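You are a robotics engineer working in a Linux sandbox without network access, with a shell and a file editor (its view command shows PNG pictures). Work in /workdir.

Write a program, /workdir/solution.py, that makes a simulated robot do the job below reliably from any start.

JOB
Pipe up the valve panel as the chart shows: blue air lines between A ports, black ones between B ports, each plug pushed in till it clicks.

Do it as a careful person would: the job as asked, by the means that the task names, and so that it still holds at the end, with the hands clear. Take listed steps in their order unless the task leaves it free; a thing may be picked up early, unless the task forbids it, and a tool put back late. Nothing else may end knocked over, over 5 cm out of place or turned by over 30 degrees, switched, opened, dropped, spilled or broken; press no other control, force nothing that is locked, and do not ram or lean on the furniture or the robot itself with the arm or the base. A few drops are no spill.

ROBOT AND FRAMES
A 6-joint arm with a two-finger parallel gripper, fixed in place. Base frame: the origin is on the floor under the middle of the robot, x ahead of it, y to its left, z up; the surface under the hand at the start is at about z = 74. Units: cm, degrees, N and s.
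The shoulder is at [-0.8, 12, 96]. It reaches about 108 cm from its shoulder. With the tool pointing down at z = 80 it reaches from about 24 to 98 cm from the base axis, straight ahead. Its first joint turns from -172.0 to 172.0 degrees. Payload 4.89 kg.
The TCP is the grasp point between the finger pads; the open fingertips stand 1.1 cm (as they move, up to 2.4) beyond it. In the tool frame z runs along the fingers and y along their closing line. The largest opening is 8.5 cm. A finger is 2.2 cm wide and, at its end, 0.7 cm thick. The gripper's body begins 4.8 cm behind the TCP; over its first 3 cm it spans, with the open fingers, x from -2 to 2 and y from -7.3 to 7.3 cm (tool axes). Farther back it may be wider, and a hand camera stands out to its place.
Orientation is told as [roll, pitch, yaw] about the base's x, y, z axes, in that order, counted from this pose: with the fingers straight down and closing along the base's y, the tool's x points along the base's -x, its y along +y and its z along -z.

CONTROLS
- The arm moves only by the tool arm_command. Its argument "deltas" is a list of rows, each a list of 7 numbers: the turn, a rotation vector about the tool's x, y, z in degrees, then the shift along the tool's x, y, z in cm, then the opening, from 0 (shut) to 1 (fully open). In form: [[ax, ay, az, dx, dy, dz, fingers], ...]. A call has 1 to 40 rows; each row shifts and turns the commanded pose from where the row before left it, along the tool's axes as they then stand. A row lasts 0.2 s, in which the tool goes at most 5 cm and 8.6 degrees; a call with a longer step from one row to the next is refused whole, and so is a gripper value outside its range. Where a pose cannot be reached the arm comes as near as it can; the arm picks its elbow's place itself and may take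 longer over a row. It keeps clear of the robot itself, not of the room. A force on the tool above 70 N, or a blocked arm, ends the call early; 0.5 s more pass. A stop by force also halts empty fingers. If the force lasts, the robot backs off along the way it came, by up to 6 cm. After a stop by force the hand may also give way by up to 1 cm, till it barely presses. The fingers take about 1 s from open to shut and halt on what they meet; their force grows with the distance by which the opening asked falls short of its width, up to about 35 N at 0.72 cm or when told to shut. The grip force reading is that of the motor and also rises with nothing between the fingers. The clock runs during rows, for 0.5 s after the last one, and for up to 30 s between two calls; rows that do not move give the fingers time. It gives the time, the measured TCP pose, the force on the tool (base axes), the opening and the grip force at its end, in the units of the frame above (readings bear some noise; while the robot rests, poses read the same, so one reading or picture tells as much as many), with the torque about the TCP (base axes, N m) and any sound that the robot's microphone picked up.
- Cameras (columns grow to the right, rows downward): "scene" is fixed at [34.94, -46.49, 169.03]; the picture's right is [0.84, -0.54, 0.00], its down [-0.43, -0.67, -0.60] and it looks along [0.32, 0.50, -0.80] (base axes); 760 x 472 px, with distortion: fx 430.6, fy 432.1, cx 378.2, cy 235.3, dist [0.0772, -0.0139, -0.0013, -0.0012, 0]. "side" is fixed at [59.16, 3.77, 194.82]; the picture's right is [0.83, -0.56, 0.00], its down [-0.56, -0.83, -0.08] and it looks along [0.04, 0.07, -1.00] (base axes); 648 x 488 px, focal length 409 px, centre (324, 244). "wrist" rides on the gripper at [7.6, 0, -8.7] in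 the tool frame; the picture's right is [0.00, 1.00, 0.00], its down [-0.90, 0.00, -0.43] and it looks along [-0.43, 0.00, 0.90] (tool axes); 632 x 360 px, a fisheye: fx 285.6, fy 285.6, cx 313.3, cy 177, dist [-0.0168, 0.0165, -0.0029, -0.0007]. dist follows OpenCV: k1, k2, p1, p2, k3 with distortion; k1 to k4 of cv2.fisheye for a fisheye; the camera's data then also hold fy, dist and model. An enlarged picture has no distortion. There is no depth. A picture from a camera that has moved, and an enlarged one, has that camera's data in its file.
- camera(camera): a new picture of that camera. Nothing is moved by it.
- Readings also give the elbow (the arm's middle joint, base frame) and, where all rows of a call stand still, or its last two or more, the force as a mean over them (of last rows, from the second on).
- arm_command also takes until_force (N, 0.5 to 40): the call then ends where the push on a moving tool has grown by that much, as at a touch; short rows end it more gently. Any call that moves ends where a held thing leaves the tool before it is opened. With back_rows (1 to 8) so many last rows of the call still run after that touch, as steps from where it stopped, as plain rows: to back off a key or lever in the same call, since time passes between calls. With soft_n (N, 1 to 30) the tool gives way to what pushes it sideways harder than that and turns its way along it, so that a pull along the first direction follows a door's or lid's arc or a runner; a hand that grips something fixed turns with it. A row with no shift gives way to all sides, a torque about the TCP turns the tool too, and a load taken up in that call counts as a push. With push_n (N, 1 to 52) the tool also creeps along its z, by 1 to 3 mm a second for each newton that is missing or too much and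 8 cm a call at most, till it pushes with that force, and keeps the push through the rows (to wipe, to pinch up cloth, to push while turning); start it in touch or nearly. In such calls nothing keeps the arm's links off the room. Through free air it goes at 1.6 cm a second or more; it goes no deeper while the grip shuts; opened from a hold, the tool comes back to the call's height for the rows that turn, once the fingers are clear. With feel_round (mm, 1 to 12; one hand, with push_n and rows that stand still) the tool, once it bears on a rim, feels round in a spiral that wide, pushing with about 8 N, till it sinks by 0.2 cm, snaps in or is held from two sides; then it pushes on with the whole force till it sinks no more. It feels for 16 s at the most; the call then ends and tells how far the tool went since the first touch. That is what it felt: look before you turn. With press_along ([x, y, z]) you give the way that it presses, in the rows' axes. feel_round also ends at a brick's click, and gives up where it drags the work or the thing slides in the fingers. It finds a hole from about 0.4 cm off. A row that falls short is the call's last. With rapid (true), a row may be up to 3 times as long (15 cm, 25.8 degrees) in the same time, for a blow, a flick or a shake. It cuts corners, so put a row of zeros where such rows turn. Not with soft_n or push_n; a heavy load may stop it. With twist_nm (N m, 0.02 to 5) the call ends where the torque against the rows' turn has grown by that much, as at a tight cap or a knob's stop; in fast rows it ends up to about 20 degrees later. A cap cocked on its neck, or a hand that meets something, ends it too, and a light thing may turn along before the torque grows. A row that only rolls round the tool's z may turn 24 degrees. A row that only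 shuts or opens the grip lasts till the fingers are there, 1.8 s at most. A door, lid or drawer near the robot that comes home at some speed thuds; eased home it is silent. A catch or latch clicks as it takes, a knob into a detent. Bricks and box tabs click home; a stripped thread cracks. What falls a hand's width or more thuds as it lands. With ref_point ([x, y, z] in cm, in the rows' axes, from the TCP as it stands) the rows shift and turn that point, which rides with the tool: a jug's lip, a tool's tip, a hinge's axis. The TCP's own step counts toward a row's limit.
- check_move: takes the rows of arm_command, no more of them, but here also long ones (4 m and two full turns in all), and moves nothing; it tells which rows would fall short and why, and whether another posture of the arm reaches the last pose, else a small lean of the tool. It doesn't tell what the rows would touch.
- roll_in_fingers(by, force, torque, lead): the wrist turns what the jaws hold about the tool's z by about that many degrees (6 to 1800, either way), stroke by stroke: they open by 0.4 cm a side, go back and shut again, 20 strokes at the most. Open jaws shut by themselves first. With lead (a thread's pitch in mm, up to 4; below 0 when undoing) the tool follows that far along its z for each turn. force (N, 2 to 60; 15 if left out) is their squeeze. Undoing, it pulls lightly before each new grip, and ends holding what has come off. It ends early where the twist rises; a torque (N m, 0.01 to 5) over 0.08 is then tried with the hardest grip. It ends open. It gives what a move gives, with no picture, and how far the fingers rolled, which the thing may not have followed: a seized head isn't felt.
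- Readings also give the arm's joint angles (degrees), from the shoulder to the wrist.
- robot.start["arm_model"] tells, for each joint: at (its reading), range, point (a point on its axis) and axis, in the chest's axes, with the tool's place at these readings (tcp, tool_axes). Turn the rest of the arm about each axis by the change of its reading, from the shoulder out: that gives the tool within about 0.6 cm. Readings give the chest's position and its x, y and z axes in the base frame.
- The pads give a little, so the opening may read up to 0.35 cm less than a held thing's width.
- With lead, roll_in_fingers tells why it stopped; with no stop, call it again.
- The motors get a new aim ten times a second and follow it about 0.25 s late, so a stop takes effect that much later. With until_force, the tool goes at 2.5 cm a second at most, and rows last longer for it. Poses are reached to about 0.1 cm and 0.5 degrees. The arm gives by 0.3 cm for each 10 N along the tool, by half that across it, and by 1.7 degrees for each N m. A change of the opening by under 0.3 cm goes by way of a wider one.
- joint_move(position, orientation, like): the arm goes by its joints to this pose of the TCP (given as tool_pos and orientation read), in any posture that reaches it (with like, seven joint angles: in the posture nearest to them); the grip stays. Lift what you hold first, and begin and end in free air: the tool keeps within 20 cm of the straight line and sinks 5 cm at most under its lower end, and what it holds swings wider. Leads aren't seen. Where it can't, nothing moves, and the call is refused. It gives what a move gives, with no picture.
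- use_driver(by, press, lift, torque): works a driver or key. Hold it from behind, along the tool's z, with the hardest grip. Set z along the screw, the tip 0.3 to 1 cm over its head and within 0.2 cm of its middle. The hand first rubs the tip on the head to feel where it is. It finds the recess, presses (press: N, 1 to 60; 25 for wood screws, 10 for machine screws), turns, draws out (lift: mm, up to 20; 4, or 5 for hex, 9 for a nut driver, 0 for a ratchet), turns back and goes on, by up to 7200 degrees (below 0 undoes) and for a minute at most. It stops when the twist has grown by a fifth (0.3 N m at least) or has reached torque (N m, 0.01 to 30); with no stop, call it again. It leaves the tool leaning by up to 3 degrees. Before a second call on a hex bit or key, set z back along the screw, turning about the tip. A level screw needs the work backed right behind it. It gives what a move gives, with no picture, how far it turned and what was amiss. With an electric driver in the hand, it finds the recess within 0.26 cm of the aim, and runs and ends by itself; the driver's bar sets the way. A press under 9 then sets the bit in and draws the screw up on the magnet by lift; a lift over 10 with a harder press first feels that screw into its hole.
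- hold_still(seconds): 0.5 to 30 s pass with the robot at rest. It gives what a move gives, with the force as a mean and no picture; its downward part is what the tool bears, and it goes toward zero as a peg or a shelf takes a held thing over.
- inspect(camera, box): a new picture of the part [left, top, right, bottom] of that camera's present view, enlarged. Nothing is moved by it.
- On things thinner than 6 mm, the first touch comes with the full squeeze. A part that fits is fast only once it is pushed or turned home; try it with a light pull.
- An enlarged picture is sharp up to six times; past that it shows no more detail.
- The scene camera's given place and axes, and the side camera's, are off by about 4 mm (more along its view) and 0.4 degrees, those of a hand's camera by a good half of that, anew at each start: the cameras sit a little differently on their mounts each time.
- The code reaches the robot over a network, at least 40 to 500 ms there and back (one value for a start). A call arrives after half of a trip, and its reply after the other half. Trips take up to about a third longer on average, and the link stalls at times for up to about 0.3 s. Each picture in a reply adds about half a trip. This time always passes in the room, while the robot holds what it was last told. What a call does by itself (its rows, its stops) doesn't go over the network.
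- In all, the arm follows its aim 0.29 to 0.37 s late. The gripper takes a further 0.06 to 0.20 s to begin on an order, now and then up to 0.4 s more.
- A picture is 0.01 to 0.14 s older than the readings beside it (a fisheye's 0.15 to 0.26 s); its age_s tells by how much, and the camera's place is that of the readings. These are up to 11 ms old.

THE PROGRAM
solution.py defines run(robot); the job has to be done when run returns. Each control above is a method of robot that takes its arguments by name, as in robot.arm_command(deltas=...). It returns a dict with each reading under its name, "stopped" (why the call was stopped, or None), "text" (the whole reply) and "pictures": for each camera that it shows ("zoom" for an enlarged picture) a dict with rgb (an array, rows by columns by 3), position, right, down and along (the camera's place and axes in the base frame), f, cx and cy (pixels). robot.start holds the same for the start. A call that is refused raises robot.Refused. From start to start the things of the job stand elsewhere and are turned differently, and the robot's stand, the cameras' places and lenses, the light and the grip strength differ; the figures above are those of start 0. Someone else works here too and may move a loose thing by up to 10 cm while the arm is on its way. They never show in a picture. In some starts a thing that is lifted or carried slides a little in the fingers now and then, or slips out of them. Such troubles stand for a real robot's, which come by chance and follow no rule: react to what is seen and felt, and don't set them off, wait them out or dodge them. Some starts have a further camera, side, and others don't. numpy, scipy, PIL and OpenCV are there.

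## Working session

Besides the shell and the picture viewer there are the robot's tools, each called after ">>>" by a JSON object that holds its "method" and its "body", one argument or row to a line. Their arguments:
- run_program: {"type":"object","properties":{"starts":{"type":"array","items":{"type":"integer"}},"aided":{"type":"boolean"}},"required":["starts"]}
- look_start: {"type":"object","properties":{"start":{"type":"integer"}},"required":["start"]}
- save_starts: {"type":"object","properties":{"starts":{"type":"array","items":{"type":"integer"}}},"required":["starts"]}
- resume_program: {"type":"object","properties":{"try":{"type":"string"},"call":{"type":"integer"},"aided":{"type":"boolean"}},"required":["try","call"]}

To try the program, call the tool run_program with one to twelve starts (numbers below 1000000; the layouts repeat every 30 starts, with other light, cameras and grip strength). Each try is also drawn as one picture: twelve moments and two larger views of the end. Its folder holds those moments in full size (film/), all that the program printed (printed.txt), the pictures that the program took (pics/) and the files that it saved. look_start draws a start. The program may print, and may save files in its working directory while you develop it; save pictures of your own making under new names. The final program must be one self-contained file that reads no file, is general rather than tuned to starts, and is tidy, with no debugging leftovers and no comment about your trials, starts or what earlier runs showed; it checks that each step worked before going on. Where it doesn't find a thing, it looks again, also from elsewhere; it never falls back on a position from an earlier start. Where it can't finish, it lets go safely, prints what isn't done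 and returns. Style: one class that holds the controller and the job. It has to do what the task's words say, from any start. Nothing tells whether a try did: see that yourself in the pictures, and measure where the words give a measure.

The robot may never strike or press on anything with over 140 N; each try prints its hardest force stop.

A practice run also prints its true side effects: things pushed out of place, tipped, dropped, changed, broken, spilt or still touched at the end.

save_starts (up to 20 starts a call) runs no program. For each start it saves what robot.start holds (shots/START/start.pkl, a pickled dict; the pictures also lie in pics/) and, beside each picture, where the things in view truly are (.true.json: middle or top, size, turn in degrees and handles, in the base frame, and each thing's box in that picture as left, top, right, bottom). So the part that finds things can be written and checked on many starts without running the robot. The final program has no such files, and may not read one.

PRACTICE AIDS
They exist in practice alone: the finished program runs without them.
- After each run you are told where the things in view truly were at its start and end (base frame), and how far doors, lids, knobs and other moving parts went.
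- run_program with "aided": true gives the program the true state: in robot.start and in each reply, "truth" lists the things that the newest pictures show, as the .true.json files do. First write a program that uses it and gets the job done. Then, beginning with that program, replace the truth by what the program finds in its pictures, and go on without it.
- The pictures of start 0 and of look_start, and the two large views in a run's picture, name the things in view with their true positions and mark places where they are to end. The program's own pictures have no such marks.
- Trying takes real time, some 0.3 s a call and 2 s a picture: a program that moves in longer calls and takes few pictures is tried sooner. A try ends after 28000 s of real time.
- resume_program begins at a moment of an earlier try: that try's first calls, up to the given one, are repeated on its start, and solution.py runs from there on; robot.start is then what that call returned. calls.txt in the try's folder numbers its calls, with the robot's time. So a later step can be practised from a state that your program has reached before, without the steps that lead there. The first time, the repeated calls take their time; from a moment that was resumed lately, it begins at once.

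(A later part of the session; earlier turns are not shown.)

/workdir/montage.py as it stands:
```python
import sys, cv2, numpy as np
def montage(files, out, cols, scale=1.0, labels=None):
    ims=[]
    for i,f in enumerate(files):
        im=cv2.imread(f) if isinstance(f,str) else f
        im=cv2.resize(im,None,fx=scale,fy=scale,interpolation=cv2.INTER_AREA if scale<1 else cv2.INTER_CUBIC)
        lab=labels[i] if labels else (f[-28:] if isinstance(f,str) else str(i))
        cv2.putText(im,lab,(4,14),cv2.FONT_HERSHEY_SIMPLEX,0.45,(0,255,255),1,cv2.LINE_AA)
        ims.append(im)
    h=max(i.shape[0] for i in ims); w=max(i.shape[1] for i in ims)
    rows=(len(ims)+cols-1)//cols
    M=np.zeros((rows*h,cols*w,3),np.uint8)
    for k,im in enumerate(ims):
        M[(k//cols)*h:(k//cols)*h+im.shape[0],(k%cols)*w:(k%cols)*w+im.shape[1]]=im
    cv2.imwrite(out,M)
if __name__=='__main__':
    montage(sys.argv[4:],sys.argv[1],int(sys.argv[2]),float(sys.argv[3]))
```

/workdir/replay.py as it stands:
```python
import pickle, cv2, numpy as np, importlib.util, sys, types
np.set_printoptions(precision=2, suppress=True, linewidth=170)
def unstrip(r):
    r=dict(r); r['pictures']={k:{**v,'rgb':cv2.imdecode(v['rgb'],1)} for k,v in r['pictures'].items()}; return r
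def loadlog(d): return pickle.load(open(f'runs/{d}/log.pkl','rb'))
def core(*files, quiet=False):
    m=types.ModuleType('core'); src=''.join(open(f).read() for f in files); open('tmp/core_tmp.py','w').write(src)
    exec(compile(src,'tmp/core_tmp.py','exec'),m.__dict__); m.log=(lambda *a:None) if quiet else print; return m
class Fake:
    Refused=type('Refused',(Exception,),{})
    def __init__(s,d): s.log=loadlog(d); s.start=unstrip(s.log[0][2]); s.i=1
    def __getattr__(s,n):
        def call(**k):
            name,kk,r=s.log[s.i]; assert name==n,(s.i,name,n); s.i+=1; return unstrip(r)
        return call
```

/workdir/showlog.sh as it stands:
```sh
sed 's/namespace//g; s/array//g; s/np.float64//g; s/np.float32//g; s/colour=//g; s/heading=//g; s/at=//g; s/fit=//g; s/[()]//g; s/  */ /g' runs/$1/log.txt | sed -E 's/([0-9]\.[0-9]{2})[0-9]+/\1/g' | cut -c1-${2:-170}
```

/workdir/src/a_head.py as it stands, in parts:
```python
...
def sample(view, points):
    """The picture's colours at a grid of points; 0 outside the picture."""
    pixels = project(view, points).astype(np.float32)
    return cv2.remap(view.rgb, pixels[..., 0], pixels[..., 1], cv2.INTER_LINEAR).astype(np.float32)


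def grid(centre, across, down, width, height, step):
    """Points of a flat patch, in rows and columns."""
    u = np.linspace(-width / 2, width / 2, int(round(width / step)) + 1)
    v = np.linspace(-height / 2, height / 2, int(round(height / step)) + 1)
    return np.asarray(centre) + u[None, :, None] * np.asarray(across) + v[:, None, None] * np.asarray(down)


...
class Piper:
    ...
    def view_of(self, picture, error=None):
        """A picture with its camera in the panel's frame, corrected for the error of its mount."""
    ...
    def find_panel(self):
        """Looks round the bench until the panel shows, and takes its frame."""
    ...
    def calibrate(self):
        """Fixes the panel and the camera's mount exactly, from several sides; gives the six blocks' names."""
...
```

View /workdir/tmp/m.png

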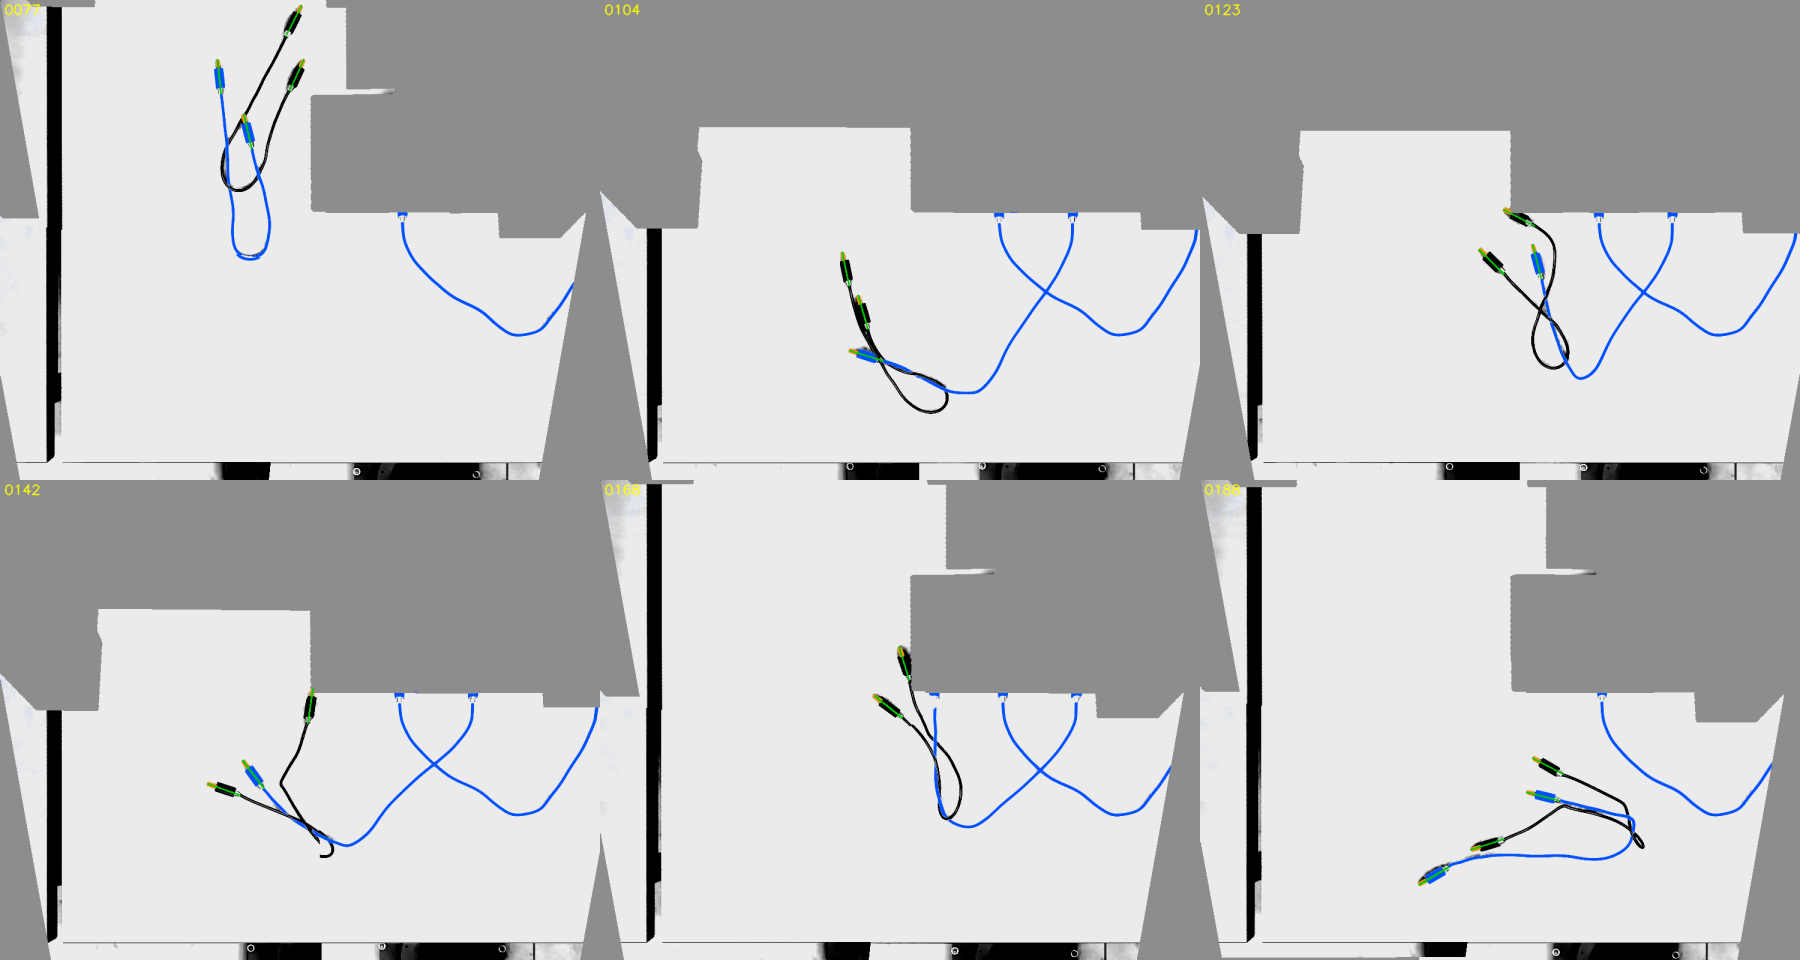

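View /workdir/tmp/m2.png

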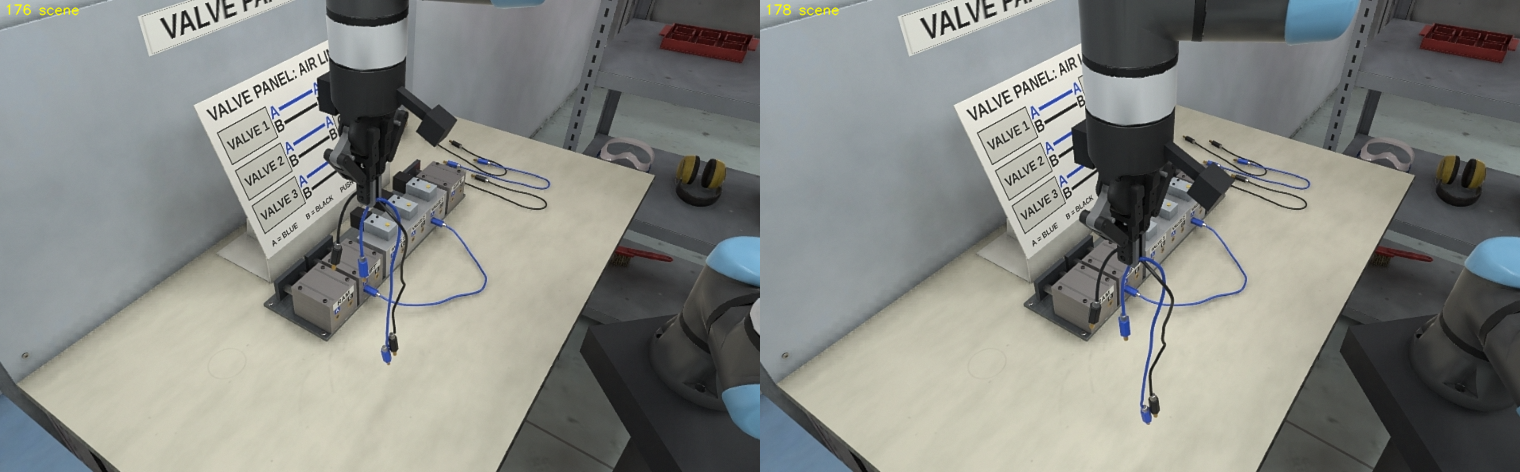

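```bash
cd /workdir && python3 - <<'EOF'
import cv2,glob
from montage import montage
from replay import *
fs=[f'runs/013_start11/plan_{i:04d}.png' for i in (216,228,260,464,476,496)]
ims=[cv2.imread(f)[400:900,400:1200] for f in fs]
L=loadlog('013_start11')
for i in (87,89):
    ims.append(cv2.resize(unstrip(L[i][2])['pictures']['scene']['rgb'][...,::-1],(800,500)))
ims.append(cv2.resize(unstrip(L[92][2])['pictures']['zoom']['rgb'][...,::-1],(800,500)))
montage(ims,'tmp/m.png',3,0.75,[f[-8:-4] for f in fs]+['87','89','92'])
for i in range(229,245):
    n,k,r=L[i]; print(i,n,r.get('time'),r.get('tool_pos'),r.get('force'),r.get('gripper_width'),r.get('heard'),str(r.get('stopped'))[:50])
EOF
```

```text
229 arm_command 538.0 [32.69, 24.61, 86.7] [0.6, -0.5, -0.5] 2.71 None None
230 arm_command 539.7 [32.72, 24.46, 78.39] [0.4, -1.3, 0.5] 2.71 None None
231 arm_command 542.8 [32.86, 24.29, 76.36] [-0.7, -0.2, 1.7] 2.71 None stopped in row 12: the force on the tool changed b
232 arm_command 544.1 [32.84, 24.58, 76.57] [-0.2, -1.0, -0.8] 2.71 None None
233 arm_command 546.2 [32.84, 24.58, 76.57] [1.0, 0.5, 0.7] 0.56 None None
234 arm_command 552.2 [36.73, 24.53, 87.5] [-1.5, 6.4, -2.9] 0.56 None stopped in row 9: the force on the tool changed by
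235 arm_command 554.3 [36.7, 24.5, 87.5] [0.3, 0.3, 0.1] 2.76 None None
236 arm_command 556.0 [36.93, 23.87, 97.6] [-0.7, 0.1, 0.1] 2.76 None None
237 arm_command 559.8 [43.32, 16.86, 106.37] [-0.4, 0.3, 0.5] 8.47 None None
238 inspect None None None None None None
239 arm_command 563.4 [23.44, 36.96, 106.46] [0.3, 0.0, 0.0] 8.47 None None
240 inspect None None None None None None
241 arm_command 567.7 [23.28, 33.24, 106.52] [-0.2, 0.1, -0.3] 8.47 None None
242 inspect None None None None None None
243 arm_command 571.4 [43.04, 17.11, 106.7] [0.0, 0.2, -0.1] 8.47 None None
244 inspect None None None None None None
```

View /workdir/tmp/m.png

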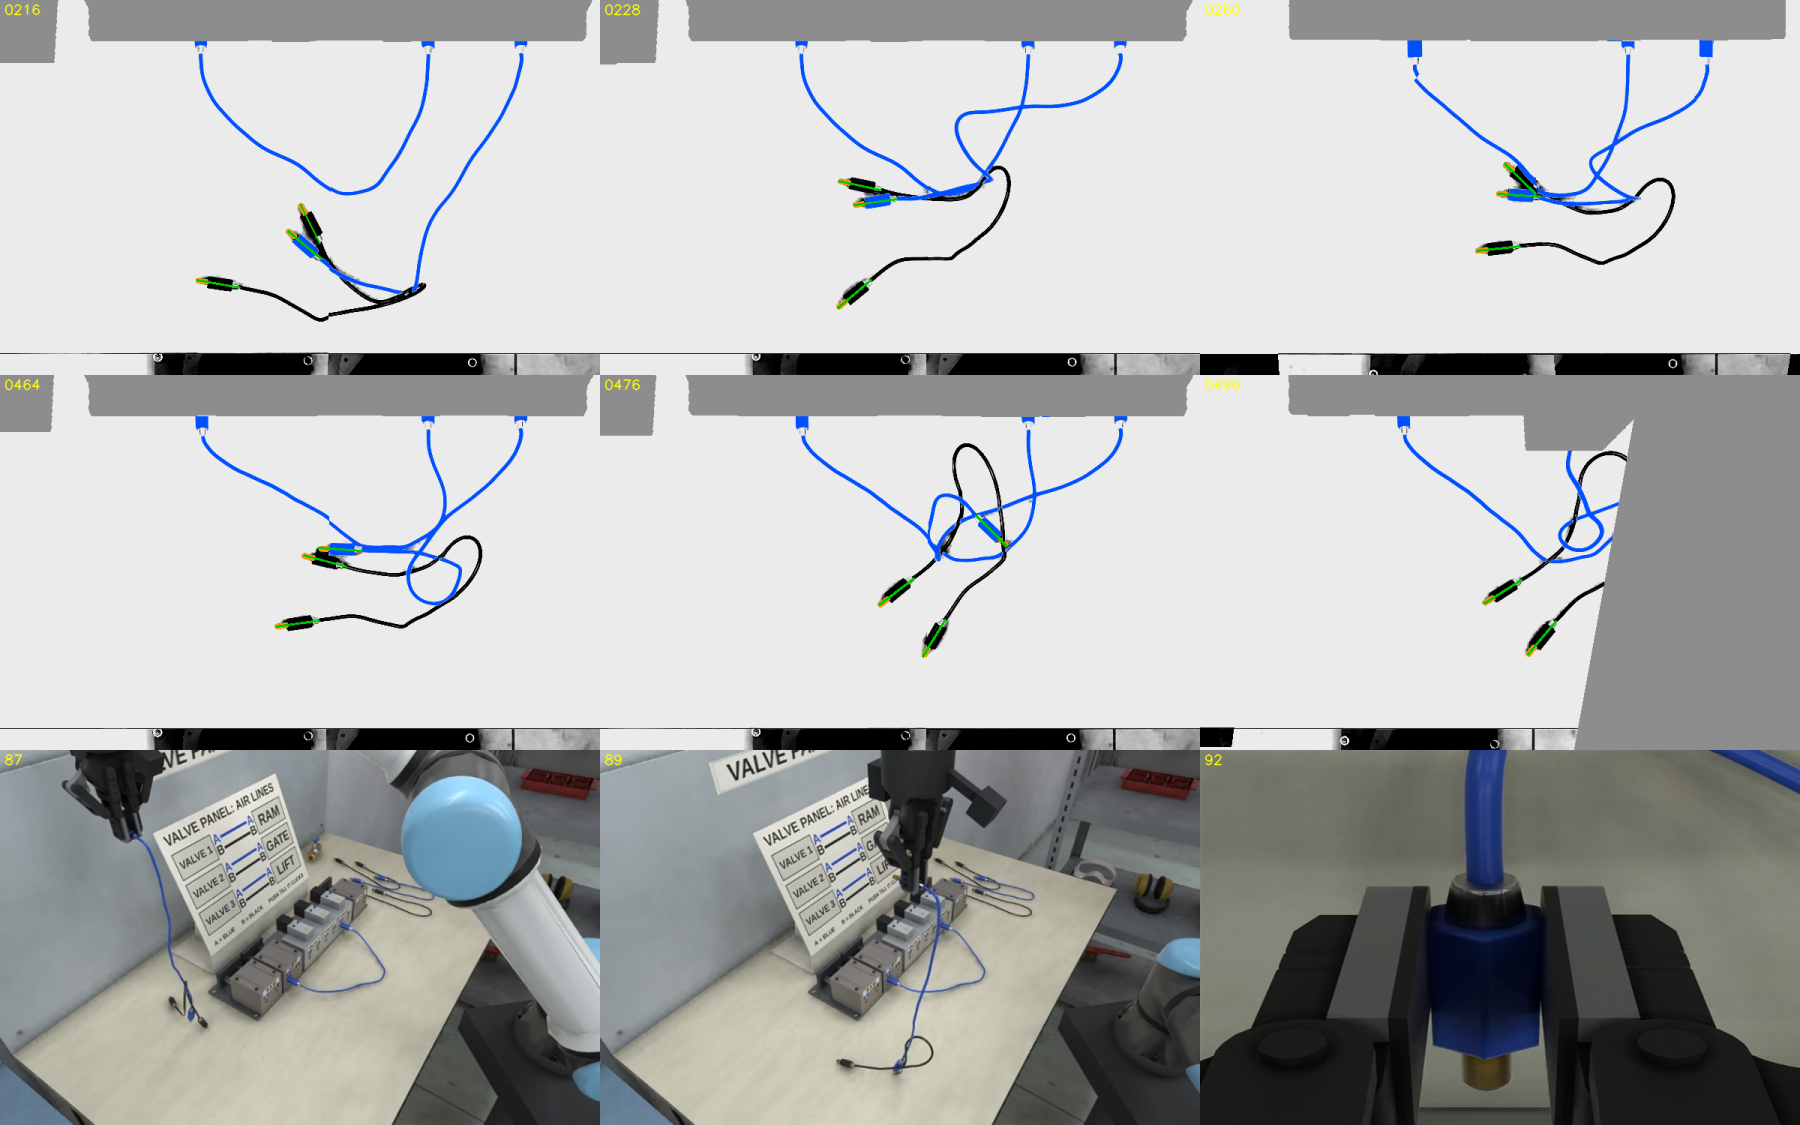

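```bash
cd /workdir && for s in 1 4 22; do echo == $s; sh showlog.sh 013_start$s 120 | grep "chart\|TROUBLE\|put down\|draw in\|pinch\|feel\|resync\|mate\| line " | sed 's/line \(.*\) \[.*, \[.*\]\], .*/line \1/' | cut -c1-70 | paste - - | head -14; done; python3 - <<'EOF'
from replay import *
from montage import montage
m=core('src/a_head.py','src/b_map.py','src/c_find.py','src/d_job.py',quiet=True)
ims=[]
for d in ('013_start11','013_start1','013_start22'):
    f=Fake(d); p=m.Piper(f); p.find_panel(); p.calibrate(); L=f.log
    for i in (len(L)-3,len(L)-1):
        p.reading=L[i-1][2]; v=p.view_of(unstrip(L[i][2])['pictures']['zoom'])
        y=12 if i==len(L)-3 else -12
        ims.append(m.sample(v,m.grid((-2,y,m.PORT_Z),(0,-1,0),(-1,0,0),28,8,0.03)).astype(np.uint8)[...,::-1].copy())
    t=0;mv=0
    for n,k,r in L[1:]:
        if n=='arm_command': mv+=len(k['deltas'])*0.2+0.5
    print(d,'rows time',mv,'end',L[-2][2]['time'],'pics',sum(n!='arm_command' for n,k,r in L))
montage(ims,'tmp/m.png',2,1.0)
EOF
```

```text
== 1
[17 0] chart [2 0 3 5 4 1] [0.97 0.99 0.98 0.99 0.98 0.99] [0.92 0.09 	[23 0] line 1, 5 5 [-6.8, 1, 5, [-18. , 29.6], 3.42, -1, 1, [-15. , -2
[50 0] mate 5 [1, [-21.51, 29.14], 98.0, 0.96]	[71 0] line 2, 8 8 [-6.42, 1, 8, [-18., 21.], 4.17, -1, 2, [-18. , -13
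[85 191] resync [ 0.3 -0. 0.1] 0.00	[99 0] mate 8 [0, [-21.98, 19.17], 102.0, 0.95]
[121 260] resync [ 0.22 -0.01 -0.23] 0.00	[122 0] line 0, 4 4 [-6.8, 1, 4, [-18. , 33.4], 1.54, -1, 0, [-21. , 0
[148 0] mate 4 [0, [-22.22, 31.79], 84.0, 0.96]	[168 370] resync [ 0. -0.16 0.27] 0.00
[170 377] resync [-0.25 0.18 -0.33] 0.00	[175 0] line 7, 11 7 [2.23, 1, 11, [-21. , -0.9], -6.8, -1, 7, [-18. ,
[188 0] put down [ -8. -14. 76.5 0. 0. ]	[189 435] resync [0. 0.28 0.13] 0.00
[198 0] line 7, 11 7 [2.23, 1, 11, [-21. , -0.9], -5.56, -1, 7, [-18. 	[225 0] mate 7 [1, [-21.44, -33.09], -89.0, 0.93]
[251 0] line 6, 10 6 [4.08, 1, 10, [-21. , 2.9], -6.8, -1, 6, [-18. , 	[275 0] mate 6 [0, [-23.75, -28.53], -97.0, 0.97]
[296 680] resync [ 0.24 -0.09 -0.26] 0.00	[297 0] line 3, 9 3 [4.19, 1, 9, [-18. , 14.2], -2.22, -1, 3, [-21. , 
[298 689] resync [0.01 0.21 0.28] 0.00	[323 0] mate 3 [1, [-19.72, -9.36], -96.0, 0.85]
== 4
[17 0] chart [2 0 3 5 4 1] [0.98 0.99 0.98 0.99 0.99 0.99] [0.91 0.04 	[23 0] line 2, 8 8 [-6.8, 1, 8, [-18., 18.], 4.17, -1, 2, [-18. , -13.
[48 0] mate 8 [0, [-20.43, 18.82], 97.0, 0.97]	[72 0] line 0, 4 4 [-6.8, 1, 4, [-18. , 33.4], 1.34, -1, 0, [-21. , 0.
[73 146] resync [-0.13 0.15 -0.26] 0.00	[99 0] mate 4 [0, [-23.99, 31.57], 89.0, 0.99]
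[99 0] draw in [-24.64 23.43 76.5 78. 0. ] 34.0 [-15.74 31.58] 12.89	[104 220] pinch [-24.64 23.43 76.5 78. 0. ] [-24.65 23.39 76.75] 0.43 
[111 0] mate 4 [0, [-11.19, 38.98], 82.0, 0.95]	[111 0] draw in [-13.53 30.06 76.5 60. 0. ] 33.0 [-15.38 30.81] 13.89
[116 258] pinch [-13.53 30.06 76.5 60. 0. ] [-13.46 30.07 76.87] 0.32 	[123 0] mate 4 [0, [-13.03, 33.37], 55.0, 0.98]
[143 318] resync [-0.08 0.35 0.17] 0.00	[147 325] resync [ 0.19 -0.31 -0.14] 0.00
[148 0] line 1, 5 5 [-4.52, 1, 5, [-15. , 29.6], 3.60, -1, 1, [-18. , 	[174 0] mate 5 [1, [-19.36, 24.26], 108.0, 0.87]
[202 0] line 3, 9 3 [4.19, 1, 9, [-18. , 14.2], -6.8, -1, 3, [-18. , -	[203 456] resync [ 0.05 0.28 -0.15] 0.00
[229 518] resync [-0.27 0.09 -0.12] 0.00	[230 0] mate 3 [1, [-23.8 , -15.03], -99.0, 0.87]
[230 0] draw in [-20.62 5.59 76.5 65. 0. ] 20.0 [-10.6 -4.74] 10.54	[235 533] pinch [-20.62 5.59 76.5 65. 0. ] [-20.61 5.64 76.48] 0.23 [ 
[241 556] resync [-0.09 -0.22 -0.21] 0.00	[242 0] mate 3 [1, [-24.06, -14.63], -110.0, 0.87]
[242 0] draw in [-20.18 -2.56 76.5 75. 0. ] 27.0 [-13.09 -10.15] 13.18	[243 564] resync [0.08 0.47 0.23] 0.00
[247 571] pinch [-20.18 -2.56 76.5 75. 0. ] [-20.15 -2.61 76.45] 0.36 	[254 0] mate 3 [1, [-17.6, -15.1], -88.0, 0.92]
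== 22
[16 27] resync [-0.03 -0.24 -0.19] 0.00	[17 0] chart [2 0 3 5 4 1] [0.99 0.99 0.97 0.99 0.97 0.96] [0.9 0.06 0
[18 30] resync [-0.13 0.35 0.2 ] 0.00	[20 34] resync [ 0.15 -0.18 0.24] 0.00
[22 38] resync [-0.3 -0.14 -0.19] 0.00	[23 0] line 1, 5 5 [-6.42, 1, 5, [-18. , 26.6], 3.53, -1, 1, [-15. , -
[43 97] feel True [-1.36 1.73 79.49] [-7.36 0.36 0.81] of: [180.0, -16	[52 0] mate 5 [1, [-21.68, 29.25], 99.0, 0.89]
[53 118] resync [ 0.31 0.14 -0.08] 0.00	[69 148] feel True [-1.47 19.2 79.46] [-8.56 0.56 0.94] 70.0, -180.0]
[77 162] resync [ 0.4 0.13 -0.01] 0.00	[80 0] line 2, 8 8 [-6.42, 1, 8, [-18., 21.], 4.17, -1, 2, [-18. , -13
[81 173] resync [-0.41 -0.01 -0.04] 0.00	[102 232] resync [-0.22 -0.24 0.04] 0.00
[104 236] resync [ 0.25 -0.13 -0.16] 0.00	[105 0] mate 8 [0, [-11.84, 14.9 ], 25.0, 0.59]
[106 241] resync [-0.28 0.23 0.21] 0.00	[107 0] TROUBLE a plug no longer lies where it was seen
[109 246] resync [ 0.62 -0.16 -0.09] 0.00	[111 250] resync [-0.35 0.1 0.21] 0.00
[112 0] mate 8 [0, [-11.84, 14.92], 25.0, 0.60]	[113 255] resync [ 0.29 -0.01 0.09] 0.00
[114 0] TROUBLE a plug no longer lies where it was seen	[118 264] resync [-0.25 0.13 -0.17] 0.00
[119 0] mate 8 [0, [-11.86, 14.91], 25.0, 0.59]	[120 270] resync [ 0.32 0.04 -0.03] 0.00
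[121 0] TROUBLE a plug no longer lies where it was seen	[123 275] resync [-0.33 0.01 0.03] 0.00
013_start11 rows time 1144.0999999999992 end 1597.2 pics 188
013_start1 rows time 615.8999999999985 end 792.5 pics 87
013_start22 rows time 648.5999999999982 end 900.3 pics 99
```

View /workdir/tmp/m.png

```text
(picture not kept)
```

```bash
cd /workdir; sh showlog.sh 013_start22 130 | grep -v "trace\|resync\|options\| line \|laid" | sed -n '5,22p;30,60p'; echo; sh showlog.sh 013_start22 130 | grep "hold\|TROUBLE\|put down\|draw\|pinch" | tail -12
```

```text
[28 52] shut 1.41 [ 1.27 40.16 76.48] [-0.46 -0.84 1.1 ]
[36 0] hold 1.54 2.32 0.77
[40 89] pre 5 [-1.53 1.6 79.44 0. 0. ] [-3.29 1.53 79.43] 1.35
[41 92] push False [-2.57 1.59 79.32] [-1.5 0.4 -0.1] True
[43 97] feel True [-1.36 1.73 79.49] [-7.36 0.36 0.81] of: [180.0, -160.0]
the tool went since the first touch: [1.22, 0.14, 0.16]
chest position: [-0.01, 0.01, 96.0]
chest axes: [[1.0, 0.0, 0.0], [0.0, 1.0, 0.0], [0.0, 0.0, 1.0]]
heard: snap
stopped in row 4: it sank and bears again, or is held from two sides; the commanded pose is now the measured one
[45 99] pull [-1.38 1.75 79.48] [ 9.1 -0.13 -2.05]
[52 0] mate 5 [1, [-21.68, 29.25], 99.0, 0.89]
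[54 0] pick 1, [-21.63, 29.43], 98.0, 0.96 0.0, 0.0 [-21.53 28.74 76.5 98. 0. ]
[59 127] shut 1.37 [-21.58 28.68 76.49] [ 0.1 -0.11 -0.09]
[62 0] hold 1.64 2.48 0.83
[66 140] pre 1 [-1.84 19.1 79.45 0. 0. ] [-3.57 18.99 79.42] 1.37
[67 143] push False [-2.94 19.02 79.38] [ 0.3 -0.3 -0.2] True
[69 148] feel True [-1.47 19.2 79.46] [-8.56 0.56 0.94] 70.0, -180.0]
[87 182] shut 1.39 [ 9.43 53.03 76.48] [-0.16 -0.03 0.06]
[95 0] hold 1.58 2.44 0.85
[96 218] pre 8 [ -1.83 -10. 79.44 0. 0. ] [ -3.48 -10.05 79.47] 1.39
[97 222] push True [-1.68 -9.87 79.45] [-1.1 3.6 0.4] True
[98 224] pull [-1.73 -9.88 79.41] [ 7.8 5.78 -1.36]
[105 0] mate 8 [0, [-11.84, 14.9 ], 25.0, 0.59]
[107 0] TROUBLE a plug no longer lies where it was seen
[112 0] mate 8 [0, [-11.84, 14.92], 25.0, 0.60]
[114 0] TROUBLE a plug no longer lies where it was seen
[119 0] mate 8 [0, [-11.86, 14.91], 25.0, 0.59]
[121 0] TROUBLE a plug no longer lies where it was seen
[126 0] mate 8 [0, [-11.86, 14.92], 25.0, 0.57]
[126 0] draw in [-17.7 11.45 76.5 46. 0. ] 35.0 [-16.1 16.95] 11.89
[131 293] pinch [-17.7 11.45 76.5 46. 0. ] [-17.62 11.52 77.14] 0.01 [-0.1 -0.03 0.12] 15.9
[138 0] mate 8 [0, [-12.17, 15.28], 56.0, 0.98]
[138 0] draw in [-16.46 9.86 76.5 44. 0. ] 35.0 [-16.1 16.95] 11.89
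[143 329] pinch [-16.46 9.86 76.5 44. 0. ] [-16.51 9.96 76.55] 0.35 [-0.18 -0.13 0.09] 19.9
[150 0] mate 8 [0, [-13.56, 17.98], 70.0, 0.98]
[152 0] pick 0, [-13.53, 18.07], 69.0, 1.0 0.03, 0.0 [-13.78 17.42 76.75 69. 0. ]
[158 369] shut 1.42 [-13.56 17.5 76.83] [3.4 0.02 3.43]
[161 0] hold 1.66 2.54 0.87
[165 382] pre 2 [-1.64 14.5 79.79 0. 0. ] [-3.33 14.55 79.82] 1.42
[166 386] push True [-1.52 14.6 79.7 ] [ 2.7 3.5 -0.9] True
[167 388] pull [-1.55 14.59 79.69] [ 6.18 7.52 -4.83]
[178 0] pick 0, [-4.7 , 32.26], -68.0, 1.0 0.00, 0.0 [ -4.97 32.91 76.5 -68. 0. ]
[181 418] shut 1.42 [-5. 32.89 76.49] [0.31 0.35 1.21]
[189 0] hold 1.5 2.4 0.89
[191 452] pre 4 [-1.8 5.4 79.44 0. 0. ] [-3.5 5.36 79.46] 1.42
[192 455] push False [-2.83 5.32 79.45] [-0.8 0.1 -0.5] True
[194 462] feel True [-1.43 5.55 79.46] [-8.45 0.25 1.22] of: [180.0, -160.0]
the tool went since the first touch: [1.4, 0.21, 0.01]

[131 293] pinch [-17.7 11.45 76.5 46. 0. ] [-17.62 11.52 77.14] 0.01 [-0.1 -0.03 0.12] 15.9
[138 0] draw in [-16.46 9.86 76.5 44. 0. ] 35.0 [-16.1 16.95] 11.89
[143 329] pinch [-16.46 9.86 76.5 44. 0. ] [-16.51 9.96 76.55] 0.35 [-0.18 -0.13 0.09] 19.9
[161 0] hold 1.66 2.54 0.87
[189 0] hold 1.5 2.4 0.89
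[213 0] hold 1.56 2.44 0.87
[250 0] hold 1.66 2.52 0.85
[271 0] hold 1.48 2.34 0.85
[299 0] hold 1.52 2.38 0.85
[320 0] hold 1.40 2.28 0.88
[347 0] hold 1.54 2.4 0.85
[367 0] hold 1.36 2.24 0.88
```

```bash
cd /workdir && python3 - <<'EOF'
import cv2,glob
from montage import montage
from replay import *
fs=['013_start22/plan_0105','013_start22/close_0107','013_start4/plan_0099','013_start4/plan_0111','013_start4/plan_0230','013_start4/plan_0242']
ims=[]
for f in fs:
    im=cv2.imread(f'runs/{f}.png')
    ims.append(im[380:900,200:1300] if 'plan' in f else cv2.resize(im,(520,520)))
montage(ims,'tmp/m.png',3,0.55,[f[4:] for f in fs])
EOF
```

```text
(no output)
```

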